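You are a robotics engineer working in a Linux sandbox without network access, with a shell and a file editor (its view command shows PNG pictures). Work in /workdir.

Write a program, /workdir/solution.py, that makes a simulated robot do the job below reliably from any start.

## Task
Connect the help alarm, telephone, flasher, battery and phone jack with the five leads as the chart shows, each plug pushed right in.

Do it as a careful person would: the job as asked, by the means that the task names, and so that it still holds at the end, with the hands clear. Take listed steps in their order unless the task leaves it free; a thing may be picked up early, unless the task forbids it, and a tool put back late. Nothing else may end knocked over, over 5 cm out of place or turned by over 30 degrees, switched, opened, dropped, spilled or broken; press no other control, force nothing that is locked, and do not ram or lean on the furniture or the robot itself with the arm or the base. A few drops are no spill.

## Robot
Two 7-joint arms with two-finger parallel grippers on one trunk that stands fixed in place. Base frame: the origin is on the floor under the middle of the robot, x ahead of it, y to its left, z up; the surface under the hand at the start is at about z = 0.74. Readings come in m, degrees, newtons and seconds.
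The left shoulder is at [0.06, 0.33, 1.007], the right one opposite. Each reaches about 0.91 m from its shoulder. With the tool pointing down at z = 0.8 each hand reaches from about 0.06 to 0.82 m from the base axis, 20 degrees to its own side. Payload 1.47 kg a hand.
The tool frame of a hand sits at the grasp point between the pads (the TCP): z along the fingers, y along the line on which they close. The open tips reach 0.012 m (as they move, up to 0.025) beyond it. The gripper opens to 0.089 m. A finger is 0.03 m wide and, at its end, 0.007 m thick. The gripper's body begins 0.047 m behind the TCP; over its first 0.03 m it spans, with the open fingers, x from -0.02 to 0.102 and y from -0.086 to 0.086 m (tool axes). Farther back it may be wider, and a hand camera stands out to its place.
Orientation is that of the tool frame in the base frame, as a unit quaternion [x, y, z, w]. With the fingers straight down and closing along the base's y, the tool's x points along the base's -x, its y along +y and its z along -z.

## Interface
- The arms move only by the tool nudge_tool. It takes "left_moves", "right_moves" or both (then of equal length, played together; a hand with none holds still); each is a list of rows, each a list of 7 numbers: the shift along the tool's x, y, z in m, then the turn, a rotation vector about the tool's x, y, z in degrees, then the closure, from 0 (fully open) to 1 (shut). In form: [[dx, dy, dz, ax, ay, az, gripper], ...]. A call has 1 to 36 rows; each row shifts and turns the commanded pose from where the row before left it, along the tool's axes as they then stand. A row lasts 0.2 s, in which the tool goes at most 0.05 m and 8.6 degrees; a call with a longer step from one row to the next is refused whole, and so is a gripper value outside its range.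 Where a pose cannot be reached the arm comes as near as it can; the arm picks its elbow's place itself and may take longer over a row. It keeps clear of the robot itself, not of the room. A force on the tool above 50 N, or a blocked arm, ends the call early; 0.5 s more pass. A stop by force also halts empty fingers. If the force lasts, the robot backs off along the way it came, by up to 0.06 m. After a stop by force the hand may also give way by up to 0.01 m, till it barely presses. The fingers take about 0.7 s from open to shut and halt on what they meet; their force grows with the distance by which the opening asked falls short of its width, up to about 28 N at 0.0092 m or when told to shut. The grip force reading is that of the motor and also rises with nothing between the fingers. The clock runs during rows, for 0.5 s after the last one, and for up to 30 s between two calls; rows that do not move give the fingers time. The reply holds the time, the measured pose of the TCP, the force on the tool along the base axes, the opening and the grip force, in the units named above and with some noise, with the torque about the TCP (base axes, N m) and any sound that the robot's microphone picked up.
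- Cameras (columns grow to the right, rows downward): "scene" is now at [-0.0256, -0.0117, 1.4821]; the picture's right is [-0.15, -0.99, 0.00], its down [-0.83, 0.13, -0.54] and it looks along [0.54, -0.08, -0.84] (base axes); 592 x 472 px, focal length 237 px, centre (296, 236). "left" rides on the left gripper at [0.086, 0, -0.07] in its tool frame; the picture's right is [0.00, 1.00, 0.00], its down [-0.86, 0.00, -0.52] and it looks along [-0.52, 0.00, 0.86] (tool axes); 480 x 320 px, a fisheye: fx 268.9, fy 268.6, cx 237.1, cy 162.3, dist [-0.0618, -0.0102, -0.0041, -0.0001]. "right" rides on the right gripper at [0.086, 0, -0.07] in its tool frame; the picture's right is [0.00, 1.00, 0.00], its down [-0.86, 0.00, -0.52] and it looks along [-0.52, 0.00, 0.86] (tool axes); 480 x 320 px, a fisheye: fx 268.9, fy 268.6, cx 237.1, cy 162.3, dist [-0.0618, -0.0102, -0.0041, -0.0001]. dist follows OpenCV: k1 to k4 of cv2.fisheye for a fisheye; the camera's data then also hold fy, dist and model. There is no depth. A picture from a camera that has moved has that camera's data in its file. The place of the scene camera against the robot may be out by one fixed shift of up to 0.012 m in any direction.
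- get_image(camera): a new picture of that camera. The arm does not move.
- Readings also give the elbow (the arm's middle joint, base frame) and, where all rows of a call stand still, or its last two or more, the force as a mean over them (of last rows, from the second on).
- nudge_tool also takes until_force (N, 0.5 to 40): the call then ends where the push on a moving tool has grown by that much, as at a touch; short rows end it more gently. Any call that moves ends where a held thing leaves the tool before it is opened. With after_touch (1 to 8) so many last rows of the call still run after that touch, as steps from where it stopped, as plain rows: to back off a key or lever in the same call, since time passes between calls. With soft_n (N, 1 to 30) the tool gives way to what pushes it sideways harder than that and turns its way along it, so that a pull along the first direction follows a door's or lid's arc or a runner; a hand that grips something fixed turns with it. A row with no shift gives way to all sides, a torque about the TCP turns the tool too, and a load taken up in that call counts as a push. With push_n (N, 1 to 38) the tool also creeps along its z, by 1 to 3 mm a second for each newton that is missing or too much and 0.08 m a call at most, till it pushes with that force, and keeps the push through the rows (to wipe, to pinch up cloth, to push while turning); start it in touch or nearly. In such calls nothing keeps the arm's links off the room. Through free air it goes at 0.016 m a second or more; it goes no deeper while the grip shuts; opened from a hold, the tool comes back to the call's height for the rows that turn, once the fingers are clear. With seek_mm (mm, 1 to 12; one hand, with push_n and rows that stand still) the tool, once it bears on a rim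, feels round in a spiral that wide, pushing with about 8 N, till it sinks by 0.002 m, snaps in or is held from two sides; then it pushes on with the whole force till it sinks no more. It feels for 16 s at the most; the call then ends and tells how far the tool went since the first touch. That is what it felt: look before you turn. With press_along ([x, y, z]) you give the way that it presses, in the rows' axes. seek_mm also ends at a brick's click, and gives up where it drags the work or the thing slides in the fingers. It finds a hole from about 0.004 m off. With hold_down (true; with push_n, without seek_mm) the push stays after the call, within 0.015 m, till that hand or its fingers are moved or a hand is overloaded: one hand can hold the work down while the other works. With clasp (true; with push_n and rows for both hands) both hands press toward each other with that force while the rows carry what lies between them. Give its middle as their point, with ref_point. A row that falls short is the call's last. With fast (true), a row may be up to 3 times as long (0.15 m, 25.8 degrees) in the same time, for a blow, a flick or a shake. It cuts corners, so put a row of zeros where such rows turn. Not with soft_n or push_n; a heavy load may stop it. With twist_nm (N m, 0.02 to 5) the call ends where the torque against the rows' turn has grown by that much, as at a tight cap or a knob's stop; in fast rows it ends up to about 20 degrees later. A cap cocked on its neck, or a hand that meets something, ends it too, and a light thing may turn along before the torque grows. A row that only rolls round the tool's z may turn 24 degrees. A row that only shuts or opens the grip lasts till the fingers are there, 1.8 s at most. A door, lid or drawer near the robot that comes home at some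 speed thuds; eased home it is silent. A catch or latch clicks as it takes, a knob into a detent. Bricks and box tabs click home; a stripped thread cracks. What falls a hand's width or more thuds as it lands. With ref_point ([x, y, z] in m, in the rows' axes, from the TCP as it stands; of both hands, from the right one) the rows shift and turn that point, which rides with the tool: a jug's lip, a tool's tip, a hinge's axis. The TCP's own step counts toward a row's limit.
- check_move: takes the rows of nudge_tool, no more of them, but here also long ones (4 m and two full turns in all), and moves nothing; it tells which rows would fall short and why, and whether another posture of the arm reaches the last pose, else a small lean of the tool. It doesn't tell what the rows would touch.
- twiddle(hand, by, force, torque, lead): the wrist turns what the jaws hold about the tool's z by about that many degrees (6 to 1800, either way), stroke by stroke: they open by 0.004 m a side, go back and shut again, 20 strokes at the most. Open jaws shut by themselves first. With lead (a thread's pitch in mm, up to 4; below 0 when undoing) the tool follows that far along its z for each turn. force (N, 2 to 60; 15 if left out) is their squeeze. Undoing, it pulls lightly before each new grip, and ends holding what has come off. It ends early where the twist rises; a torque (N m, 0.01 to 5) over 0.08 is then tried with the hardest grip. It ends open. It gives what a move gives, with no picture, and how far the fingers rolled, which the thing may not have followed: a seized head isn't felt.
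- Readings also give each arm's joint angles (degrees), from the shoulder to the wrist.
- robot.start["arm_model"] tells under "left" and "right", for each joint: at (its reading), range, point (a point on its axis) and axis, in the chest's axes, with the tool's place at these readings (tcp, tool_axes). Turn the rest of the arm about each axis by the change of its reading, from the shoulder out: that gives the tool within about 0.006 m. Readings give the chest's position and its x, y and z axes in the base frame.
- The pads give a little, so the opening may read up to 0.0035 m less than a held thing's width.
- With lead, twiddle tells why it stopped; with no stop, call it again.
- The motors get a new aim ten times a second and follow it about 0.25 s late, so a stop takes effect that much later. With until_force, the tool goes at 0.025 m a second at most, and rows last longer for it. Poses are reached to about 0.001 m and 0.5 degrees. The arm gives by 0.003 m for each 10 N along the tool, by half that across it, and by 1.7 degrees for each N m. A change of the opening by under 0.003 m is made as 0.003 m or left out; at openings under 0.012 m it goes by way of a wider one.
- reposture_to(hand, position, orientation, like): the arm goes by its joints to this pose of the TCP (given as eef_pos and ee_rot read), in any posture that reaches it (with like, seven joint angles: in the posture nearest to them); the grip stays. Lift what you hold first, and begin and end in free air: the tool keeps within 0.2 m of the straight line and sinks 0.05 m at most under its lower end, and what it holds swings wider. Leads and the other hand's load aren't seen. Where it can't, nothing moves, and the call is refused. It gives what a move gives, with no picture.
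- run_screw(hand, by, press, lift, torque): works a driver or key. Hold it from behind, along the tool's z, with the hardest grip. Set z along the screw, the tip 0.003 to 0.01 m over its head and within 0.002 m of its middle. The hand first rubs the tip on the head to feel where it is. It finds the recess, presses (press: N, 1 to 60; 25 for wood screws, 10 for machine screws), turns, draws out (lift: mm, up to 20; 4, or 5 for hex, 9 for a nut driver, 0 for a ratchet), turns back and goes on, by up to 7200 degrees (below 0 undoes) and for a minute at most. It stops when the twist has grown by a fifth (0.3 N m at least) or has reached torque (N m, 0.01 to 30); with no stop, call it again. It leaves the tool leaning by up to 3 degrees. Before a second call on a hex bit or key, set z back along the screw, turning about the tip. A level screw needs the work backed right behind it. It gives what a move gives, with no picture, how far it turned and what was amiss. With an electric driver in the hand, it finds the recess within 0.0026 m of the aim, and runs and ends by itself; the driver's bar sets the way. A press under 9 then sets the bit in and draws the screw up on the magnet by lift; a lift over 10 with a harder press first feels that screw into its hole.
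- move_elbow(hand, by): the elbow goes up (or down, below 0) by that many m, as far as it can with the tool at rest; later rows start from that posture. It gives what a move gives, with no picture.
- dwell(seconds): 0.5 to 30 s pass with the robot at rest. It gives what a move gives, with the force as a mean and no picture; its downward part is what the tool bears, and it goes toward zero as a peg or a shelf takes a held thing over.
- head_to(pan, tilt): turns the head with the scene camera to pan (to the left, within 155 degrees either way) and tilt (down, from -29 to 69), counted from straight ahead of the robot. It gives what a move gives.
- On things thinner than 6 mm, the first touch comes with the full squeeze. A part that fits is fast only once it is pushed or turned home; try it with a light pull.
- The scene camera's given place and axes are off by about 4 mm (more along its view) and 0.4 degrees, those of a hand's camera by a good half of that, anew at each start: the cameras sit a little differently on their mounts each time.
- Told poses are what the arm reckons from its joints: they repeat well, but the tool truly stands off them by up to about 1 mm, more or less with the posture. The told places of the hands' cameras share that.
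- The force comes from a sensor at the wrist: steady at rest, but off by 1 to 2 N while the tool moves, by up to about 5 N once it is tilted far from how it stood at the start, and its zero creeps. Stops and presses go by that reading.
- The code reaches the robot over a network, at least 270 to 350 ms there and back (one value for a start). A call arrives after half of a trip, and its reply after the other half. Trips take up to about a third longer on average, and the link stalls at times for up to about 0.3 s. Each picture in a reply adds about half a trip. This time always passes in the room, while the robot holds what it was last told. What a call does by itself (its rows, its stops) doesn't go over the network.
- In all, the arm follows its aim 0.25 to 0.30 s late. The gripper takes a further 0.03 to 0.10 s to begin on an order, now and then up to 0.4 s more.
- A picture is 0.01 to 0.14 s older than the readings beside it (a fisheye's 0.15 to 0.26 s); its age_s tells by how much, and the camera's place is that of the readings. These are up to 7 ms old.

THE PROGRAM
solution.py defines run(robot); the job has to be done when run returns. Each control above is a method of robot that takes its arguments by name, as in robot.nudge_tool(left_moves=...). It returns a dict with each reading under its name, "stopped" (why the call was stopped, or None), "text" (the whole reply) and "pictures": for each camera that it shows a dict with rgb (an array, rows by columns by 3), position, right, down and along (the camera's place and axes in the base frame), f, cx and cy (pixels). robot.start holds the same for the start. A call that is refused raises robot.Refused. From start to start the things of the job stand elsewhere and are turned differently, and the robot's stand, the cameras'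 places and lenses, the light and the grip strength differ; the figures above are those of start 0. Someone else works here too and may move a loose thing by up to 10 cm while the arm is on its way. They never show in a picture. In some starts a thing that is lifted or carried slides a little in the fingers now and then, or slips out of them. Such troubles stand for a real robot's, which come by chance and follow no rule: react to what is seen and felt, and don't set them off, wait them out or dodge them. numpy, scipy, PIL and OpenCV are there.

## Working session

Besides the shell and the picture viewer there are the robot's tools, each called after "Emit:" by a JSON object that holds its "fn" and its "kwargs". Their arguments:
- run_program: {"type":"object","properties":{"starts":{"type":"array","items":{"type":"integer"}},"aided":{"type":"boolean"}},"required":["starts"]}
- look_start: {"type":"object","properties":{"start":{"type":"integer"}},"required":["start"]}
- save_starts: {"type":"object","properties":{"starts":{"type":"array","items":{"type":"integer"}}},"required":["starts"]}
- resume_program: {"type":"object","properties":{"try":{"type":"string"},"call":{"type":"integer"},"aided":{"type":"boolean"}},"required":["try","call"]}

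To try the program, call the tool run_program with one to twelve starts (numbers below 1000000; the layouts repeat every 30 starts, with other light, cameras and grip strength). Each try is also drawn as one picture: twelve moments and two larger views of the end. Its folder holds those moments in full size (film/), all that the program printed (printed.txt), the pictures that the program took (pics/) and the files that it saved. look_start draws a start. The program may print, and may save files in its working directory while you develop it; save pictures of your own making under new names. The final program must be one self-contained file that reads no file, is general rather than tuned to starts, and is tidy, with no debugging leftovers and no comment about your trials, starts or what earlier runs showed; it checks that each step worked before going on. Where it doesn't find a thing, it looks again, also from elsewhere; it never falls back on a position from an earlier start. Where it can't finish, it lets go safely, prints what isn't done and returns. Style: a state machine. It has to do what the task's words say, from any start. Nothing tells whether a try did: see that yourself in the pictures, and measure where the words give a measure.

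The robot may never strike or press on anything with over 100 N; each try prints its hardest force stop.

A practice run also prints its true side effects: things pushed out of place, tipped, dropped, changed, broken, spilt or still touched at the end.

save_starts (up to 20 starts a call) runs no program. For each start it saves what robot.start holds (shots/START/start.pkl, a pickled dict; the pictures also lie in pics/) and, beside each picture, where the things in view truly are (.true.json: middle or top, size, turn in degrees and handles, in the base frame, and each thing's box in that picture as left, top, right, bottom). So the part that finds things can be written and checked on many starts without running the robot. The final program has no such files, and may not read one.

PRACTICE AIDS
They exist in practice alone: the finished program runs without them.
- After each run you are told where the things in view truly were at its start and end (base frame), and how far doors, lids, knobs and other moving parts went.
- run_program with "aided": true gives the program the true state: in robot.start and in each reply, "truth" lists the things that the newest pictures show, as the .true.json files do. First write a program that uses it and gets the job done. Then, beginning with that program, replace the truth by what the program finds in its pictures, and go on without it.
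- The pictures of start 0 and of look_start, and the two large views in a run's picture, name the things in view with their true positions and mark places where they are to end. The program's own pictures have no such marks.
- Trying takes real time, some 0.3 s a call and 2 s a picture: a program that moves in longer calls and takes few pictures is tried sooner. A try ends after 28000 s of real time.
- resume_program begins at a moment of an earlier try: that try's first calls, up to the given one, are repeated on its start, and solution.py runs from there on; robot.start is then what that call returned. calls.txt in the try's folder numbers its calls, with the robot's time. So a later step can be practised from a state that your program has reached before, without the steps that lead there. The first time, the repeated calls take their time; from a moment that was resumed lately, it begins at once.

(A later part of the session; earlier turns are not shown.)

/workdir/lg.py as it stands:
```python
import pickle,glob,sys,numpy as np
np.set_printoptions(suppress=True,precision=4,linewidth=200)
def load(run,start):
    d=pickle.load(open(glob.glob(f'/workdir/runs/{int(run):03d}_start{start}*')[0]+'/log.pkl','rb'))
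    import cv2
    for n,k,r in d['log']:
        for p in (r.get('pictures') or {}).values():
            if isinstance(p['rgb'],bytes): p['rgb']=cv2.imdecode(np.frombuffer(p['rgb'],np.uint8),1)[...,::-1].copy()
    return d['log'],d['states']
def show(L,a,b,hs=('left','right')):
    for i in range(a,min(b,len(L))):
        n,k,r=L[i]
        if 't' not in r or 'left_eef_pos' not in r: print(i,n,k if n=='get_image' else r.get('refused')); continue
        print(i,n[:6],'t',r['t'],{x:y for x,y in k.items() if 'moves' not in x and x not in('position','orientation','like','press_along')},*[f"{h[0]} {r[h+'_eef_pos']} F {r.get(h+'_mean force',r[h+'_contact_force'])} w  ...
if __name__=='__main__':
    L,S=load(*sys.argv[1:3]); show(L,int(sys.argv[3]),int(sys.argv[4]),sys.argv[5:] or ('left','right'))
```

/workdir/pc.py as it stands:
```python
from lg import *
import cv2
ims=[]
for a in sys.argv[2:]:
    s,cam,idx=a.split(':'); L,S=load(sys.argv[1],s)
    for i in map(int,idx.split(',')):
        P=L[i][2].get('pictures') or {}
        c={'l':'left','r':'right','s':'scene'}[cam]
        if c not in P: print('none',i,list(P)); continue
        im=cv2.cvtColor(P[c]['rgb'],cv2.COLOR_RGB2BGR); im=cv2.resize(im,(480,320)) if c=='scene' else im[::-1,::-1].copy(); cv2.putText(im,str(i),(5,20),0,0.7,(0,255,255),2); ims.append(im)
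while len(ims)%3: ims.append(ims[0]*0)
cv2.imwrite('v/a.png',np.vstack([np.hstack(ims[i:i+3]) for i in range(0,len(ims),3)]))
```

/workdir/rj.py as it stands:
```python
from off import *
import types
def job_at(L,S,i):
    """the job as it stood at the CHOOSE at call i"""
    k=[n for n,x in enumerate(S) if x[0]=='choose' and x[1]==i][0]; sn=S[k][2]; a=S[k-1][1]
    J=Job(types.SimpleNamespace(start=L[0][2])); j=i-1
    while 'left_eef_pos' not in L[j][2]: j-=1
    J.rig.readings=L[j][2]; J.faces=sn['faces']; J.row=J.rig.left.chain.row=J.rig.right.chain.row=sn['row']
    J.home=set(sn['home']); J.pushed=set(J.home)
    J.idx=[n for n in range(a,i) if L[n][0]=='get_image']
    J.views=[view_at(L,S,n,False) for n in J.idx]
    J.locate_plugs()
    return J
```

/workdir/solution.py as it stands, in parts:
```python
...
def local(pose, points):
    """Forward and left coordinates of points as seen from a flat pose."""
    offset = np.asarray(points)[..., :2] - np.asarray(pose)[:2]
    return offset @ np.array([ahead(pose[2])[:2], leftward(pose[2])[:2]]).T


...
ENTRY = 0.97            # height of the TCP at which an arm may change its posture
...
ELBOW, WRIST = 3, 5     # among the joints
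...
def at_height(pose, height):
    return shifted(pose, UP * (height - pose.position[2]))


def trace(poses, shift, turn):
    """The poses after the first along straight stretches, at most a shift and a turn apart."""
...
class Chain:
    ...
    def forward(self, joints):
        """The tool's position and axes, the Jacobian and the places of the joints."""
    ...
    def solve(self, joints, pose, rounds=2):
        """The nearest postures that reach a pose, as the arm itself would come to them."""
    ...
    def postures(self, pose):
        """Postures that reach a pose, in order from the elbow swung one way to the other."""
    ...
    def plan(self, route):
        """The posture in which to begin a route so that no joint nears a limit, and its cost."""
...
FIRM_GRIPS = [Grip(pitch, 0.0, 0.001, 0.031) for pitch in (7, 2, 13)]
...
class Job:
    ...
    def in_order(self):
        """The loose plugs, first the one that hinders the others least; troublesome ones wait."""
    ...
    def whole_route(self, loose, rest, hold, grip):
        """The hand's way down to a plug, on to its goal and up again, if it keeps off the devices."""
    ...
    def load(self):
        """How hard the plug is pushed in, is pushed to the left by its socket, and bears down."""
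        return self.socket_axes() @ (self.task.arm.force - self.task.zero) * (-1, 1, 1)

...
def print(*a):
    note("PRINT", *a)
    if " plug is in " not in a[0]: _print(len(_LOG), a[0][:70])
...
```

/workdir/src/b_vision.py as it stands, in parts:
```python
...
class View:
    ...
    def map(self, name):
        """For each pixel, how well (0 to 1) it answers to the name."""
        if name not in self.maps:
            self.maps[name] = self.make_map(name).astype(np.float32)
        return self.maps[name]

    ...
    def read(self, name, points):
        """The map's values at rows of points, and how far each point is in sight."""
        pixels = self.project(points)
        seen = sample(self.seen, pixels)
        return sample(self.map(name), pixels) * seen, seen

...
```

```bash
cd /workdir; cat off.py; cat > ev20.py <<'EOF'
from rj import *
import solution as M
L,S=load(27,121)
J=job_at(L,S,509)
print('row',J.row, J.faces)
lo=[l for l in J.in_order() if l.colour=='grey'][0]
print(lo)
def why(ch,route):
    js=ch.postures(route[-1]); r=route[::-1]
    passed=[];rec=[]
    joints=js
    for pose in [r[0]]+trace(r,0.04,12):
        joints=ch.solve(joints,pose); position,_,_,points=ch.forward(joints)
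        el=points[ELBOW]; rec.append(np.column_stack([np.linalg.norm(position-pose.position,axis=1),el[:,2],points[WRIST][:,2],ch.side*el[:,1],local(ch.row,el)[:,1]])); passed.append(joints)
    rec=np.array(rec); passed=np.array(passed)
    passed[..., 6] -= 2 * np.pi * np.round((passed[..., 6].min(0) + passed[..., 6].max(0)) / (4 * np.pi))
    room=ch.room(passed)
    for k in range(len(js)):
        print(k,'err %.4f ez %.3f wz %.3f out %.3f..%.3f left %.3f'%(rec[:,k,0].max(),rec[:,k,1].min(),rec[:,k,2].min(),rec[:,k,3].min(),rec[:,k,3].max(),rec[:,k,4].max()),room[k].round(),np.degrees(passed[0,k]).round())
g=FIRM_GRIPS[0]
route=J.whole_route(lo,None,lo.plug,g); route.insert(0,at_height(route[0],ENTRY))
why(J.rig.left.chain,route)
print('only at socket'); 
why(J.rig.left.chain,route[-3:])
for gr in FIRM_GRIPS:
  for arm in J.rig.arms:
    r=J.whole_route(lo,None,lo.plug,gr)
    print(gr.pitch,arm.name,arm.chain.plan(r[-3:])[1],arm.chain.plan(r)[1])
EOF
python3 ev20.py
```

```text
from lg import *
import cv2,time
def note(*a): pass
for f in ('a_head','b_vision','c_arm','d_geo','e_job'): exec(open(f'/workdir/src/{f}.py').read())
def state_at(S,i): return [x for x in S if x[1]<=i][-1]
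def view_at(L,S,i,mask=True):
    n,k,r=L[i]; h=k['camera']; j=i
    while 'left_eef_pos' not in L[j][2]: j-=1
    q=L[j][2]; sn=([x for x in S if x[1]>i] or S[-1:])[0][2]
    v=View(r['pictures'][h],np.array(q[h+'_eef_pos']),sn['mounts'][h],q[h+'_width'])
    if mask:
        J=Job.__new__(Job); J.faces=sn['faces']; J.home=state_at(S,i)[2]['home']; v=J.mask(v)
    return v
def loose(L,i,colour):
    return [np.array([*t['centre'][:2],t['yaw']+90]) for t in L[i][2].get('truth',[]) if t['name']==colour+' plug' and t['centre'][2]<0.76]
def hanging_at(S,i,colour): return [c for c in CHART if c!=colour and set(CHART[c])&state_at(S,i)[2]['home']]
def images(L,S,state): return [i for i,x in enumerate(L) if x[0]=='get_image' and state_at(S,i)[0]==state]
row [0.5574 0.0281 8.6856] {'help alarm': array([0.5511, 0.0253, 4.16  ]), 'battery': array([ 0.5841, -0.1781, 11.68  ]), 'flasher': array([ 0.6118, -0.3284,  8.92  ]), 'telephone': array([ 0.521 ,  0.2195, 12.28  ]), 'phone jack': array([0.5029, 0.3846, 8.68  ])}
Loose(colour='grey', end=('phone jack', 'LINE'), plug=array([ 0.4573,  0.1856, 11.5   ]), seat=array([0.4901, 0.3826, 8.68  ]))
0 err 0.0000 ez 1.158 wz 1.012 out 0.503..0.581 left 0.619 [ 54.  58.  74.  36.  98. 101.  41.] [  84.  -56.  -79.  133.  -63.   70. -134.]
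1 err 0.0000 ez 1.185 wz 1.012 out 0.476..0.562 left 0.598 [ 51.  65.  70.  36. 103. 105.  39.] [  83.  -51.  -80.  133.  -59.   65. -136.]
2 err 0.0000 ez 1.209 wz 1.011 out 0.445..0.540 left 0.574 [ 48.  71.  66.  35. 108. 109.  36.] [  81.  -45.  -80.  134.  -55.   61. -139.]
3 err 0.0001 ez 1.231 wz 1.010 out 0.409..0.516 left 0.554 [ 43.  77.  60.  34. 114. 113.  33.] [  79.  -39.  -80.  135.  -50.   56. -142.]
4 err 0.0016 ez 1.248 wz 1.010 out 0.361..0.494 left 0.533 [ 36.  82.  53.  33. 120. 116.  30.] [  78.  -34.  -80.  135.  -45.   53. -145.]
5 err 0.0063 ez 1.262 wz 1.009 out 0.245..0.472 left 0.511 [ 29.  87.  46.  32. 127. 120.  13.] [  75.  -29.  -79.  136.  -39.   49. -149.]
6 err 0.0137 ez 1.273 wz 1.004 out 0.218..0.450 left 0.490 [ 34.  91.  50.  31. 135. 116.   9.] [  73.  -24.  -78.  137.  -34.   47. -153.]
7 err 0.0038 ez 1.279 wz 1.004 out 0.235..0.434 left 0.473 [ 67.  90.  57.  31. 141. 115.  12.] [  70.  -20.  -75.  137.  -29.   45. -157.]
8 err 0.0142 ez 1.278 wz 1.004 out 0.228..0.445 left 0.481 [ 65.  88.  55.  30. 143. 115.  10.] [  66.  -16.  -72.  137.  -24.   43. -161.]
9 err 0.0148 ez 1.280 wz 1.004 out 0.238..0.430 left 0.469 [ 89.  91.  99.  30. 147. 114. -23.] [  61.  -13.  -68.  138.  -19.   42. -164.]
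10 err 0.0193 ez 1.279 wz 1.004 out 0.230..0.443 left 0.480 [ 80.  88. 100.  30. 143. 115. -24.] [  56.  -11.  -62.  138.  -15.   41. -167.]
11 err 0.0016 ez 1.280 wz 1.004 out 0.235..0.436 left 0.474 [ 85.  90. 102.  30. 145. 115. -21.] [  50.   -9.  -57.  138.  -12.   41. -169.]
12 err 0.0001 ez 1.283 wz 1.004 out 0.249..0.408 left 0.448 [102.  95. 113.  30. 153. 114. -18.] [  44.   -8.  -51.  138.  -10.   40. -171.]
13 err 0.0001 ez 1.284 wz 1.005 out 0.260..0.388 left 0.431 [114.  98. 124.  30. 158. 113. -15.] [  38.   -7.  -45.  138.   -8.   40. -172.]
14 err 0.0001 ez 1.285 wz 1.005 out 0.269..0.374 left 0.418 [124. 100. 132.  30. 161. 113. -13.] [  32.   -7.  -38.  138.   -7.   40. -173.]
15 err 0.0000 ez 1.286 wz 1.005 out 0.276..0.363 left 0.408 [133. 101. 140.  30. 164. 113. -11.] [  25.   -6.  -32.  138.   -5.   40. -174.]
16 err 0.0000 ez 1.286 wz 1.005 out 0.282..0.353 left 0.399 [141. 101. 147.  30. 167. 113.  -9.] [  19.   -6.  -26.  138.   -4.   40. -175.]
17 err 0.0000 ez 1.286 wz 1.006 out 0.288..0.344 left 0.390 [148. 101. 154.  30. 166. 114.  -7.] [  12.   -5.  -19.  138.   -3.   40. -176.]
18 err 0.0000 ez 1.286 wz 1.006 out 0.294..0.339 left 0.382 [155. 101. 161.  30. 163. 114.  -6.] [   6.   -5.  -13.  138.   -2.   40. -177.]
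19 err 0.0000 ez 1.286 wz 1.006 out 0.300..0.337 left 0.376 [162. 101. 164.  30. 160. 114.  -4.] [  -1.   -5.   -6.  138.   -1.   40. -177.]
20 err 0.0000 ez 1.286 wz 1.006 out 0.306..0.341 left 0.373 [168. 101. 157.  30. 156. 114.  -3.] [  -7.   -5.    0.  138.   -0.   40. -178.]
21 err 0.0000 ez 1.285 wz 1.007 out 0.307..0.346 left 0.375 [161. 100. 149.  30. 153. 115.  -4.] [ -13.   -5.    7.  138.    1.   40. -179.]
22 err 0.0001 ez 1.284 wz 1.007 out 0.296..0.350 left 0.380 [155.  99. 141.  30. 150. 115.  -4.] [ -20.   -5.   13.  138.    1.   40. -179.]
23 err 0.0001 ez 1.283 wz 1.007 out 0.283..0.355 left 0.385 [148.  97. 133.  30. 146. 116.  -5.] [ -26.   -5.   19.  138.    2.   40. -180.]
24 err 0.0001 ez 1.282 wz 1.008 out 0.267..0.360 left 0.390 [141.  95. 124.  30. 143. 116.  -6.] [ -33.   -6.   26.  138.    4.   40. -181.]
25 err 0.0003 ez 1.280 wz 1.008 out 0.249..0.366 left 0.396 [134.  92. 114.  30. 138. 116.  -7.] [ -39.   -6.   32.  138.    5.   40. -182.]
26 err 0.0010 ez 1.277 wz 1.009 out 0.233..0.372 left 0.403 [125.  90. 102.  30. 134. 116.  -8.] [ -46.   -7.   38.  138.    6.   40. -183.]
27 err 0.0095 ez 1.274 wz 1.009 out 0.244..0.380 left 0.410 [108.  91.  86.  30. 130. 116.  -9.] [ -52.   -7.   45.  138.    8.   40. -184.]
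28 err 0.0231 ez 1.276 wz 1.004 out 0.219..0.389 left 0.419 [ 74.  90.  47.  30. 147. 116. -11.] [ -58.   -8.   51.  138.    9.   40. -185.]
29 err 0.0018 ez 1.269 wz 1.003 out 0.200..0.400 left 0.430 [ 80.  89.  53.  30. 139. 116. -17.] [ -64.   -9.   57.  138.   12.   41. -187.]
30 err 0.0177 ez 1.270 wz 1.003 out 0.203..0.410 left 0.440 [ 79.  90.  52.  30. 140. 116. -14.] [ -70.  -11.   63.  138.   15.   41. -189.]
31 err 0.0064 ez 1.274 wz 1.004 out 0.213..0.407 left 0.438 [ 76.  91.  49.  30. 144. 116. -17.] [ -75.  -13.   68.  138.   19.   42. -192.]
32 err 0.0124 ez 1.264 wz 1.003 out 0.189..0.301 left 0.336 [ 51.  87.  55.  30. 134. 117. -21.] [-80. -16.  72. 137.  23.  43. 165.]
33 err 0.0026 ez 1.270 wz 1.003 out 0.201..0.291 left 0.326 [ 53.  90.  53.  31. 139. 117. -27.] [ -84.  -20.   75.  137.   28.   44. -199.]
34 err 0.0001 ez 1.256 wz 1.003 out 0.172..0.259 left 0.296 [ 58.  84.  59.  32. 127. 116. -16.] [-87. -24.  78. 137.  34.  47. 157.]
35 err 0.0000 ez 1.239 wz 1.003 out 0.145..0.227 left 0.261 [ 62.  78.  64.  33. 119. 113. -11.] [-89. -29.  79. 136.  39.  49. 153.]
36 err 0.0000 ez 1.220 wz 1.004 out 0.123..0.195 left 0.230 [ 65.  74.  68.  34. 112. 111.  -7.] [-91. -34.  80. 135.  44.  53. 149.]
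37 err 0.0000 ez 1.199 wz 1.004 out 0.103..0.165 left 0.199 [ 68.  70.  71.  35. 107. 108.  -4.] [-93. -39.  80. 135.  49.  56. 146.]
38 err 0.0000 ez 1.176 wz 1.004 out 0.085..0.140 left 0.177 [ 69.  63.  73.  35. 102. 105.  -1.] [-95. -45.  80. 134.  54.  60. 143.]
39 err 0.0000 ez 1.151 wz 1.004 out 0.070..0.118 left 0.161 [ 70.  57.  75.  36.  98. 101.   1.] [-96. -51.  80. 133.  59.  65. 140.]
40 err 0.0000 ez 1.124 wz 1.004 out 0.058..0.101 left 0.145 [71. 51. 77. 37. 95. 97.  4.] [-98. -56.  79. 133.  63.  70. 137.]
only at socket
0 err 0.0000 ez 1.158 wz 1.036 out 0.573..0.581 left 0.619 [ 85.  58.  80.  37.  99. 108.  41.] [  84.  -56.  -79.  133.  -63.   70. -134.]
1 err 0.0000 ez 1.185 wz 1.036 out 0.555..0.562 left 0.598 [ 84.  65.  78.  36. 103. 113.  39.] [  83.  -51.  -80.  133.  -59.   65. -136.]
2 err 0.0000 ez 1.209 wz 1.036 out 0.536..0.540 left 0.574 [ 83.  71.  76.  36. 108. 117.  36.] [  81.  -45.  -80.  134.  -55.   61. -139.]
3 err 0.0000 ez 1.231 wz 1.036 out 0.508..0.516 left 0.554 [ 81.  77.  73.  35. 114. 122.  33.] [  79.  -39.  -80.  135.  -50.   56. -142.]
4 err 0.0000 ez 1.248 wz 1.035 out 0.477..0.494 left 0.533 [ 79.  82.  70.  34. 120. 125.  30.] [  78.  -34.  -80.  135.  -45.   53. -145.]
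5 err 0.0000 ez 1.262 wz 1.035 out 0.445..0.472 left 0.511 [ 76.  87.  66.  33. 127. 124.  26.] [  75.  -29.  -79.  136.  -39.   49. -149.]
6 err 0.0001 ez 1.273 wz 1.034 out 0.413..0.450 left 0.490 [ 72.  92.  62.  32. 135. 120.  22.] [  73.  -24.  -78.  137.  -34.   47. -153.]
7 err 0.0007 ez 1.279 wz 1.033 out 0.381..0.430 left 0.469 [ 67.  96.  57.  31. 141. 118.  13.] [  70.  -20.  -75.  137.  -29.   45. -157.]
8 err 0.0142 ez 1.281 wz 1.033 out 0.373..0.416 left 0.451 [ 65.  99.  55.  30. 143. 117.  10.] [  66.  -16.  -72.  137.  -24.   43. -161.]
9 err 0.0011 ez 1.283 wz 1.033 out 0.276..0.395 left 0.435 [106. 103.  99.  30. 148. 116. -21.] [ 61. -13. -68. 138. -19.  42. 196.]
10 err 0.0014 ez 1.282 wz 1.032 out 0.273..0.383 left 0.423 [105. 103. 100.  30. 147. 116. -18.] [ 56. -11. -62. 138. -15.  41. 193.]
11 err 0.0003 ez 1.285 wz 1.033 out 0.282..0.373 left 0.413 [113. 104. 108.  30. 150. 116. -16.] [ 50.  -9. -57. 138. -12.  41. 191.]
12 err 0.0001 ez 1.287 wz 1.033 out 0.293..0.365 left 0.405 [123. 106. 117.  30. 155. 116. -14.] [ 44.  -8. -51. 138. -10.  40. 189.]
13 err 0.0001 ez 1.288 wz 1.033 out 0.302..0.359 left 0.399 [132. 107. 126.  30. 158. 116. -13.] [ 38.  -7. -45. 138.  -8.  40. 188.]
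14 err 0.0001 ez 1.289 wz 1.033 out 0.310..0.354 left 0.394 [140. 108. 134.  30. 162. 116. -12.] [ 32.  -7. -38. 138.  -7.  40. 187.]
15 err 0.0000 ez 1.290 wz 1.033 out 0.316..0.350 left 0.389 [147. 109. 141.  30. 165. 116. -11.] [ 25.  -6. -32. 138.  -5.  40. 186.]
16 err 0.0000 ez 1.290 wz 1.033 out 0.322..0.346 left 0.385 [155. 110. 148.  30. 167. 116.  -9.] [  19.   -6.  -26.  138.   -4.   40. -175.]
17 err 0.0000 ez 1.290 wz 1.033 out 0.327..0.342 left 0.382 [161. 110. 155.  30. 169. 116.  -7.] [  12.   -5.  -19.  138.   -3.   40. -176.]
18 err 0.0000 ez 1.290 wz 1.033 out 0.332..0.339 left 0.379 [168. 110. 162.  30. 172. 116.  -6.] [   6.   -5.  -13.  138.   -2.   40. -177.]
19 err 0.0000 ez 1.291 wz 1.033 out 0.336..0.337 left 0.376 [174. 110. 168.  30. 174. 116.  -4.] [  -1.   -5.   -6.  138.   -1.   40. -177.]
20 err 0.0000 ez 1.291 wz 1.033 out 0.333..0.341 left 0.373 [168. 110. 175.  30. 174. 116.  -3.] [  -7.   -5.    0.  138.   -0.   40. -178.]
21 err 0.0000 ez 1.291 wz 1.033 out 0.330..0.346 left 0.375 [161. 110. 168.  30. 172. 116.  -4.] [ -13.   -5.    7.  138.    1.   40. -179.]
22 err 0.0000 ez 1.290 wz 1.033 out 0.327..0.350 left 0.380 [155. 110. 161.  30. 170. 116.  -4.] [ -20.   -5.   13.  138.    1.   40. -179.]
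23 err 0.0000 ez 1.290 wz 1.033 out 0.324..0.355 left 0.385 [148. 110. 155.  30. 168. 116.  -5.] [ -26.   -5.   19.  138.    2.   40. -180.]
24 err 0.0000 ez 1.290 wz 1.033 out 0.321..0.360 left 0.390 [141. 110. 148.  30. 166. 116.  -6.] [ -33.   -6.   26.  138.    4.   40. -181.]
25 err 0.0000 ez 1.290 wz 1.033 out 0.317..0.366 left 0.396 [134. 109. 141.  30. 163. 116.  -7.] [ -39.   -6.   32.  138.    5.   40. -182.]
26 err 0.0001 ez 1.289 wz 1.033 out 0.313..0.372 left 0.403 [126. 108. 133.  30. 161. 116.  -8.] [ -46.   -7.   38.  138.    6.   40. -183.]
27 err 0.0001 ez 1.288 wz 1.033 out 0.307..0.380 left 0.410 [118. 107. 126.  30. 157. 116.  -9.] [ -52.   -7.   45.  138.    8.   40. -184.]
28 err 0.0001 ez 1.287 wz 1.033 out 0.301..0.389 left 0.419 [110. 106. 117.  30. 154. 116. -10.] [ -58.   -8.   51.  138.    9.   40. -185.]
29 err 0.0003 ez 1.284 wz 1.033 out 0.294..0.400 left 0.430 [100. 104. 107.  30. 149. 116. -12.] [ -64.   -9.   57.  138.   12.   41. -187.]
30 err 0.0015 ez 1.282 wz 1.033 out 0.284..0.410 left 0.440 [ 92. 103. 100.  30. 146. 116. -14.] [ -70.  -11.   63.  138.   15.   41. -189.]
31 err 0.0032 ez 1.283 wz 1.033 out 0.271..0.407 left 0.438 [ 92. 103.  99.  30. 147. 116. -17.] [ -75.  -13.   68.  138.   19.   42. -192.]
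32 err 0.0124 ez 1.281 wz 1.033 out 0.255..0.301 left 0.336 [ 51. 100.  55.  30. 144. 117.   5.] [-80. -16.  72. 137.  23.  43. 165.]
33 err 0.0007 ez 1.279 wz 1.033 out 0.237..0.291 left 0.325 [ 53.  96.  57.  31. 142. 117.   8.] [-84. -20.  75. 137.  28.  44. 161.]
34 err 0.0001 ez 1.273 wz 1.034 out 0.217..0.259 left 0.294 [ 58.  92.  62.  32. 135. 120.  17.] [-87. -24.  78. 137.  34.  47. 157.]
35 err 0.0000 ez 1.262 wz 1.034 out 0.196..0.227 left 0.261 [ 62.  87.  66.  33. 128. 124.  22.] [-89. -29.  79. 136.  39.  49. 153.]
36 err 0.0000 ez 1.248 wz 1.035 out 0.175..0.195 left 0.230 [ 65.  82.  70.  34. 121. 125.  26.] [-91. -34.  80. 135.  44.  53. 149.]
37 err 0.0000 ez 1.231 wz 1.035 out 0.154..0.165 left 0.199 [ 68.  77.  73.  35. 114. 122.  29.] [-93. -39.  80. 135.  49.  56. 146.]
38 err 0.0000 ez 1.209 wz 1.035 out 0.135..0.140 left 0.171 [ 69.  71.  75.  36. 108. 118.  32.] [-95. -45.  80. 134.  54.  60. 143.]
39 err 0.0000 ez 1.185 wz 1.036 out 0.111..0.118 left 0.151 [ 70.  65.  78.  36. 103. 113.  35.] [-96. -51.  80. 133.  59.  65. 140.]
40 err 0.0000 ez 1.158 wz 1.036 out 0.090..0.101 left 0.134 [ 71.  58.  80.  37.  99. 108.  38.] [-98. -56.  79. 133.  63.  70. 137.]
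7 left 0.8519753651317278 inf
7 right inf inf
2 left 0.966399041755675 inf
2 right inf inf
13 left 0.7519463358208225 inf
13 right inf inf
```

```bash
cd /workdir; cat > sbk.py <<'EOF'
import sys,glob,re
# the episodes (from HOVER to the next SURVEY) that did not end in a plain success
run=int(sys.argv[1])
for s in sys.argv[2:] or [d.split('start')[1] for d in sorted(glob.glob(f'runs/{run:03d}_*'))]:
    T=open(f'runs/{run:03d}_start{s}/notes.txt').read().split('\n')
    print('=====',s); ep=[]
    def flush():
        t=' '.join(ep)
        if ep and (' plug is in ' not in t or re.search('BACK_OFF|cling|hold failed|HOLD:|blocked|doubt|gone',t)): print(' '.join(ep)[:420])
        ep.clear()
    for l in T:
        if l.startswith('SURVEY'): flush(); continue
        m=re.match(r'HOVER call (\d+) t \d+ real \d+ (\w+) \[(\w+)[^\]]*\] (\w)\w+ \[([^\]]*)\] (None|\[[^\]]*\])',l)
        f=lambda x:'(%.3f %.3f %.0f)'%tuple(map(float,x.strip('[]').split())) if x!='None' else ''
        if m: ep.append('%s %s/%s %s %s>%s'%(m[1],m[2],m[3][:3],m[4],f(m[5]),f(m[6]))); continue
        m=re.match(r'\s+(\d+) (\S+) (.*)',l)
        if m:
            k,r=m[2],m[3]
            if k=='landings': ep.append(r)
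            elif k=='holds': ep.append('H'+re.sub(r'-?0\.0(\d\d)0',r'\1:',r).replace('] [',',').replace(': ',':'))
            elif k=='land': v=r.replace('[','').replace(']','').split(); ep.append('L%.0f/%.1f'%(1000*float(v[1]),1000*float(v[4])))
            elif k=='grip': ep.append('G%.1f'%(1000*float(r.split()[0])))
            elif k=='PRINT': ep.append('*'+m[1]+' '+r[:34])
            elif k=='gone': ep.append('gone '+r)
            elif k=='!' and re.search('cling|hold failed|blocked',r): ep.append('!'+r[:20])
        elif re.match('BACK_OFF|LAY|ROLL|REGRIP',l): ep.append(l.split()[0])
    flush()
EOF
python3 sbk.py 27 122 123 124 125 126 128 129 131 139 146 147
```

```text
===== 122
===== 123
===== 124
84 black/fla r (0.457 -0.124 19)> [254 248 208 225 175 99 135 27 0 89 0 0 112] L38/-0.4 G12.8 *96 PICK: the black plug does not lie 
149 black/fla r (0.497 -0.244 -16)>(0.412 -0.253 -7) [0 0 0 0 0 0 0 0 0 0 0 0 0] L7/0.1 G12.8 LAY
205 yellow/hel l (0.429 -0.107 77)> [372 314 502 262 192 106 498 100 177 473 108 215 452] 210 yellow/hel l (0.429 -0.104 77)>(0.578 -0.052 -7) H[[88:115,72:210,60:219,48:231,36:314,25:403]] L-72/3.2 *218 LAND: something lies beside the ye
228 yellow/hel l (0.429 -0.107 78)> [404 346 522 291 219 124 502 106 172 475 107 226 428] 233 yellow/hel l (0.429 -0.104 76)>(0.576 -0.072 -7) H[[88:103,48:207,60:215,72:189,36:277,25:387]] L-48/3.2 *241 LAND: something lies beside the ye
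251 yellow/hel l (0.429 -0.108 73)> [417 400 527 356 313 284 532 251 261 512 225 220 252] 256 yellow/hel l (0.429 -0.104 76)>(0.561 -0.070 -7) H[[36:108,48:92,88:131,60:158,25:217,72:177]] L-36/3.0 *264 LAND: something lies beside the ye
274 yellow/hel l (0.435 -0.107 64)> [328 241 395 204 207 232 562 279 388 595 298 43 555] 279 yellow/hel l (0.436 -0.104 73)>(0.573 -0.091 -7) H[[88:153,60:221,72:218,48:270,25:475,36:433]] L-60/3.1 *287 LAND: something lies beside the ye
342 black/bat r (0.439 -0.073 59)> [234 216 221 178 140 101 216 94 142 216 103 125 32] 346 black/bat r (0.440 -0.072 58)>(0.557 -0.212 -5) H[[25:23,36:74,88:113,48:148,72:177,60:208]] L-25/-0.9 G7.7 LAY
406 red/hel l (0.527 0.025 48)> [0 3 0 7 12 19 0 29 43 0 8 0 0] L0/0.6 G12.8 !clinging *445 the red plug is in POWER of the he
496 grey/pho l (0.543 0.199 14)>(0.599 0.257 -7) [0 0 0 0 0 0 0 0 0 0 0 0 0] L0/0.4 G15.4 LAY
547 blue/tel l (0.563 0.323 59)> [67 40 106 31 31 38 141 98 182 161 132 169 283] 551 blue/tel l (0.562 0.323 58)>(0.584 0.243 9) H[[48:117,60:133,36:160,88:145,25:200,72:195]] L-48/0.2 G3.5 *561 CARRY: the left hand did not get w
573 blue/tel l (0.573 0.297 37)> [305 307 299 308 305 307 298 302 300 296 197 0 289] 577 blue/tel l (0.573 0.298 41)>(0.591 0.204 9) H[[88:143,60:171,72:190,48:188,36:258,25:287]] L-88/3.1 *584 LAND: something lies beside the bl
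593 blue/tel l (0.572 0.298 40)> [310 315 304 314 312 311 301 306 302 296 194 0 285] 597 blue/tel l (0.572 0.299 41)>(0.572 0.221 9) H[[72:184,60:191,88:144,48:190,36:262,25:284]] L-72/3.0 *604 LAND: something lies beside the bl
613 blue/tel l (0.572 0.297 40)> [309 316 299 318 316 319 299 308 301 298 196 0 290] 617 blue/tel l (0.573 0.298 41)>(0.572 0.221 9) H[[60:186,88:145,48:199,72:196,36:266,25:282]] L-60/2.8 *624 LAND: something lies beside the bl
633 blue/tel l (0.573 0.298 41)> [315 322 309 322 321 314 300 305 296 300 242 0 294] 637 blue/tel l (0.573 0.299 42)>(0.576 0.202 9) H[[60:160,88:158,48:195,72:198,36:264,25:293]] L-60/1.2 G3.5 *647 CARRY: the left hand did not get w
===== 125
198 grey/hel l (0.547 0.090 15)> [1 1 1 1 1 0 0 0 0 0 0 0 0] L0/0.5 G14.8 !hold failed *234 the grey plug is in LINE of the he
285 blue/hel l (0.487 0.284 -1)>(0.520 0.236 9) [0 0 0 0 0 0 0 0 0 0 0 0 0] L0/-0.5 G15.1 LAY
===== 126
305 grey/hel r (0.438 0.009 -97)> [306 130 340 44 19 8 353 0 0 334 0 0 247] L34/0.6 *313 LAND: the right hand did not get w
389 yellow/hel r (0.420 -0.214 34)> [232 221 233 204 176 138 236 135 162 236 139 124 79] 394 yellow/hel r (0.422 -0.211 36)>(0.512 -0.080 -1) H[[25:59,88:102,36:155,72:168,48:205,60:228]] L-25/0.4 G8.0 LAY
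===== 128
83 black/fla r (0.504 -0.205 10)> [273 247 243 213 157 70 161 13 0 115 0 0 155] L38/0.1 G12.9 *97 PICK: the black plug does not lie 
351 blue/tel l (0.427 0.335 67)>(0.495 0.259 11) [0 0 0 0 0 0 0 0 0 0 0 0 0] L0/0.7 G15.0 LAY
372 grey/pho l (0.472 0.211 13)>(0.442 0.359 9) H[[25:145,88:161,36:216,72:286,48:309,60:343]] L-88/1.9 G4.1 *381 CARRY: the left hand did not get w !clinging
441 grey/pho r (0.430 0.266 34)>(0.479 0.204 -20) [161 190 163 224 207 170 171 137 32 198 40 0 421] 446 grey/pho r (0.431 0.268 31)>(0.479 0.204 -20) H[[72:1,60:18,88:0,48:107,36:228,25:262]] L-72/-0.1 G3.1 LAY
471 grey/pho l (0.474 0.278 32)>(0.442 0.359 9) H[[48:151,60:185,36:226,72:213,88:237,25:330]] L-72/3.3 *477 LAND: something lies beside the gr
486 grey/pho l (0.473 0.278 30)>(0.442 0.359 9) H[[48:159,60:209,36:236,88:220,25:320,72:218]] L-88/3.5 *492 LAND: something lies beside the gr
500 grey/pho l (0.471 0.277 30)>(0.363 0.165 -19) [177 92 227 23 0 0 327 0 0 399 0 0 333] L19/0.2 G15.0 LAY
524 grey/pho r (0.369 0.183 30)>(0.482 0.203 -19) [92 199 36 231 281 336 12 303 177 4 138 0 0] L54/0.3 *533 LAND: the right hand did not get w !clinging
546 grey/pho r (0.346 0.200 53)>(0.484 0.184 -19) [151 216 77 267 312 320 25 275 184 14 55 0 0] L-27/0.3 G15.3 LAY
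571 grey/pho l (0.483 0.185 -22)> [0 0 0 0 0 0 0 0 0 0 1 0 0] L7/0.3 G15.0 REGRIP !clinging !clinging !clinging !clinging !clinging !clinging *613 the grey plug is in LINE of the ph
===== 129
72 black/bat l (0.594 -0.021 50)>(0.589 -0.153 -18) [0 0 0 0 0 0 0 0 0 0 0 0 0] L0/-0.3 G12.9 LAY
139 yellow/hel r (0.493 -0.133 36)> *141 HOVER: reposture_to was refused: i
262 red/hel l (0.666 0.216 47)> [0 0 0 0 0 0 0 0 0 0 0 0 0] L0/1.1 G13.3 BACK_OFF *293 BACK_OFF: the red plug did not fin
396 grey/hel r (0.572 0.069 -88)>(0.656 0.136 21) H[[88:73,25:148,36:184,72:205,48:218,60:216]] L-88/1.9 G3.5 *406 CARRY: the right hand did not get 
419 grey/hel l (0.614 0.075 -59)>(0.656 0.136 21) H[[60:36,72:83,48:135,36:205,25:260,88:216]] L-60/-0.4 G2.8 LAY
439 grey/hel l (0.604 0.140 -66)>(0.650 0.198 20) H[[25:0,36:14,48:64,88:216]] L-48/-0.4 G2.8 LAY
===== 131
81 black/bat l (0.416 -0.209 53)>(0.488 -0.250 2) [0 0 0 0 0 0 0 1 18 0 0 0 0] L0/0.5 G12.9 LAY
197 yellow/hel l (0.342 -0.234 65)> [47 115 25 211 282 298 10 274 160 0 147 1 3] L-20/0.6 G12.9 !clinging *239 the yellow plug is in BELL of the 
379 grey/pho l (0.448 0.135 31)>(0.486 0.205 28) [0 0 0 0 0 0 0 0 0 0 0 0 0] L0/-0.2 G14.8 LAY
===== 139
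72 red/bat r (0.583 -0.012 -26)>(0.577 -0.063 -12) [0 0 0 0 0 0 0 0 0 0 0 0 0] L0/0.3 G12.8 LAY
95 yellow/hel r (0.525 -0.137 31)> [172 135 201 101 72 53 210 110 225 206 137 109 75] 100 yellow/hel r (0.526 -0.135 31)>(0.565 -0.179 -10) H[[48:7,60:1,36:25,72:8,25:57,88:122]] L-48/-0.5 G3.2 LAY
164 black/bat r (0.601 -0.112 24)>(0.553 -0.177 16) H[[25:0,36:0,48:0,60:0,72:0,88:40]] L-25/0.6 G8.0 LAY
398 grey/pho l (0.662 0.224 -26)>(0.674 0.296 -42) [1 0 1 0 0 0 1 0 0 1 0 0 2] L0/0.1 G14.8 LAY
===== 146
17 grey/pho r (0.382 0.024 -5)>(0.416 0.089 -31) [329 325 324 324 316 305 315 296 292 306 121 0 206] L54/-0.0 G14.8 LAY
42 grey/pho l (0.414 0.087 4)>(0.469 0.089 -33) [0 0 0 0 0 0 0 0 0 0 0 0 0] L7/-0.5 G14.8 LAY
64 grey/pho r (0.466 0.087 0)>(0.461 0.169 -33) [0 0 0 0 0 0 0 0 0 0 0 0 0] L0/-0.6 G14.8 LAY
87 grey/pho l (0.466 0.167 -2)>(0.471 0.088 24) [18 33 10 54 96 170 18 248 333 36 59 0 0] L-7/0.6 G15.2 LAY
181 yellow/hel r (0.444 -0.372 -27)>(0.462 -0.303 -2) [0 0 0 0 0 0 0 0 0 0 0 0 19] L0/0.9 G12.8 LAY
265 red/bat r (0.455 -0.127 21)>(0.458 -0.214 -1) [0 0 0 0 0 0 0 0 0 0 0 0 0] L0/0.7 G12.8 LAY
414 red/hel l (0.384 -0.006 66)> [260 302 186 314 297 252 118 300 448 79 233 177 153] 419 red/hel l (0.383 -0.000 66)>(0.502 -0.077 -3) H[[88:75,25:149,36:256,72:362,48:438,60:530]] L-88/12.8 *426 LAND: something lies beside the re
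436 red/hel l (0.383 -0.006 69)> [182 256 109 299 310 281 53 287 440 34 175 183 116] 441 red/hel l (0.382 -0.003 67)>(0.486 -0.076 -2) H[[25:127,88:64,36:249,72:342,48:439,60:522]] L-25/0.0 G7.6 LAY
463 red/hel l (0.480 -0.061 31)> [17 0 92 0 0 0 178 0 0 212 0 0 216] L7/0.1 G12.8 REGRIP !clinging *512 the red plug is in POWER of the he
560 grey/hel r (0.434 -0.089 -112)> [11 8 10 7 4 6 9 10 17 7 6 10 9] L0/-0.2 G15.2 REGRIP !clinging *609 the grey plug is in LINE of the he
===== 147
125 red/bat l (0.498 0.159 73)> [269 376 156 467 527 536 73 446 268 41 181 0 74] L54/0.2 *135 PICK: the red plug is not between 
145 red/bat l (0.488 0.107 69)> [237 354 130 448 519 539 56 470 295 41 196 0 76] L54/-0.1 G5.6 *158 PICK: the fingers do not hold the 
168 black/bat r (0.509 0.046 35)> [270 133 415 47 0 0 550 0 0 608 0 0 562] L19/-0.1 G12.8 *181 PICK: the black plug does not lie 
193 black/bat r (0.526 0.003 20)> [206 69 359 5 0 0 505 0 0 611 0 0 553] L13/0.5 G12.8 *206 PICK: the black plug does not lie 
218 red/bat r (0.505 -0.031 38)> [331 412 211 450 439 348 108 204 72 76 32 0 118] L54/-0.3 G12.8 *230 PICK: the red plug does not lie ri
283 black/bat l (0.516 0.102 86)> [0 0 0 0 0 0 0 0 0 0 0 0 0] L7/0.1 G12.8 BACK_OFF BACK_OFF BACK_OFF BACK_OFF REGRIP *383 the black plug is in 5 V of the ba
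482 blue/hel l (0.354 0.421 -22)>(0.425 0.374 18) H[[25:0,36:0,48:0,60:0,72:0,88:0]] L-36/-0.1 G3.2 LAY
```

```bash
cd /workdir; python3 pc.py 27 124:l:215,261,581,601,641,555 128:l:376,474,489 ; python3 nt.py 27 128 571 625 | cut -c1-220; python3 lg.py 27 128 596 622 left | cut -c1-220
```

```text
none 376 []
  571 order [[grey pho 2.02]]
HOVER call 571 t 1439 real 3781 grey [phone jack LINE] left [  0.4834   0.1853 -21.5   ] None [7 0.0000 0.0010 0.0310] 1.01 [-61. -36.  68. 127.  39.  66. 147.]
  575 hover [0.0003 0.0016 4.2   ]
  575 landings [0 0 0 0 0 0 0 0 0 0 1 0 0]
LAND call 575 t 1454 real 3803
  577 land [7 0.0070 0.0010 0.0310] 0.0003
  579 centre [ 3.0997 -0.0209] -1.50 0.77 1.00
  580 grip 0.0150 0.0004
  583 align [0.0001 0.0007 0.    ] 0.92
    push -3.2:0,-0,0 | 1.5:0,-0,0 | 3.6:0,0,0 | 4.0:6,0,4 | 6.1:9,-0,5 | 7.2:13,0,5 | 7.4:17,1,3
REGRIP call 591 t 1493 real 3938
    push 7.8:23,-1,4 | 9.4:0,-0,0 | 10.4:5,-0,3 | 12.8:7,-1,2 | 13.5:12,-0,4 | 14.6:15,-1,3 | 17.2:14,-1,-1 | 18.6:18,-1,3* | 18.8:23,-1,4*
  605 ! nudge_tool [row 1 l changed]
  605 ! clinging
  606 ! nudge_tool [row 1 l changed]
  606 ! clinging
  607 ! nudge_tool [row 1 l changed]
  607 ! clinging
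  608 ! nudge_tool [row 1 l changed]
  608 ! clinging
  610 ! nudge_tool [row 1 l changed]
  610 ! clinging
  612 ! nudge_tool [row 1 l changed]
  612 ! clinging
  613 PRINT the grey plug is in LINE of the phone jack
SURVEY call 613 t 1528 real 4026
  621 order []
FINISH call 621 t 1542 real 4053
596 nudge_ t 1502.2 {} l [0.5007, 0.3901, 0.7966] F [-6.58, -3.23, 0.54] w 0.0153  
597 nudge_ t 1503.7 {} l [0.5014, 0.3902, 0.7969] F [-11.48, -2.82, 2.6] w 0.015  
598 nudge_ t 1505.2 {} l [0.5025, 0.3903, 0.797] F [-14.06, -4.27, 2.23] w 0.015  
599 nudge_ t 1506.7 {} l [0.505, 0.3909, 0.7973] F [-13.5, -3.6, -2.23] w 0.015  
600 nudge_ t 1508.2 {} l [0.5064, 0.3911, 0.7971] F [-17.26, -4.89, 1.47] w 0.015  snap
601 nudge_ t 1509.7 {} l [0.5066, 0.3912, 0.7973] F [-22.81, -5.78, 2.73] w 0.015  
602 nudge_ t 1511.4 {} l [0.5061, 0.391, 0.7969] F [-2.49, -1.31, -0.63] w 0.015  
603 nudge_ t 1513.4 {} l [0.5055, 0.392, 0.7967] F [-3.66, 0.35, -1.08] w 0.0258  
604 nudge_ t 1514.9 {'until_force': 4.0} l [0.5058, 0.3909, 0.8005] F [-4.0, -1.1, -0.9] w 0.0258 stopped in row 1 (left hand): the force on the tool changed by as much 
605 nudge_ t 1516.9 {'until_force': 4.0} l [0.506, 0.3908, 0.8153] F [-3.9, -1.4, -0.5] w 0.0258 stopped in row 1 (left hand): the force on the tool changed by as much 
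606 nudge_ t 1518.3 {'until_force': 4.0} l [0.5058, 0.3913, 0.8195] F [-2.9, -0.3, -2.3] w 0.0258 stopped in row 1 (left hand): the force on the tool changed by as much 
607 nudge_ t 1519.8 {'until_force': 4.0} l [0.506, 0.3911, 0.8254] F [-3.3, -0.6, -1.8] w 0.0258 stopped in row 1 (left hand): the force on the tool changed by as much 
608 nudge_ t 1522.0 {} l [0.5061, 0.3898, 0.8251] F [-3.89, -2.0, -1.15] w 0.0139  
609 nudge_ t 1523.5 {'until_force': 4.0} l [0.5058, 0.3913, 0.8318] F [-1.4, -0.9, -0.9] w 0.0143 stopped in row 1 (left hand): the force on the tool changed by as much 
610 nudge_ t 1525.0 {} l [0.5059, 0.3915, 0.8318] F [-2.54, -0.92, -0.29] w 0.0143  
611 nudge_ t 1526.5 {'until_force': 4.0} l [0.5058, 0.3922, 0.8383] F [-1.5, -0.6, -0.8] w 0.0143 stopped in row 1 (left hand): the force on the tool changed by as much 
612 nudge_ t 1528.0 {} l [0.5059, 0.3911, 0.8368] F [-1.83, -0.43, -1.6] w 0.0143  
613 nudge_ t 1530.1 {} l [0.5062, 0.3911, 0.9705] F [-0.34, -0.64, -0.57] w 0.0143  
614 repost t 1537.0 {'hand': 'left'} l [0.386, 0.1963, 1.0003] F [-0.1, 0.2, -1.2] w 0.0143  
615 nudge_ t 1539.0 {} l [0.3867, 0.196, 0.9993] F [0.03, 0.14, -1.27] w 0.0887  
616 get_image {'camera': 'right'}
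617 get_image {'camera': 'left'}
618 nudge_ t 1542.2 {} l [0.386, 0.1963, 1.0011] F [-0.47, -0.49, -1.28] w 0.0887  
619 get_image {'camera': 'right'}
620 get_image {'camera': 'left'}
```

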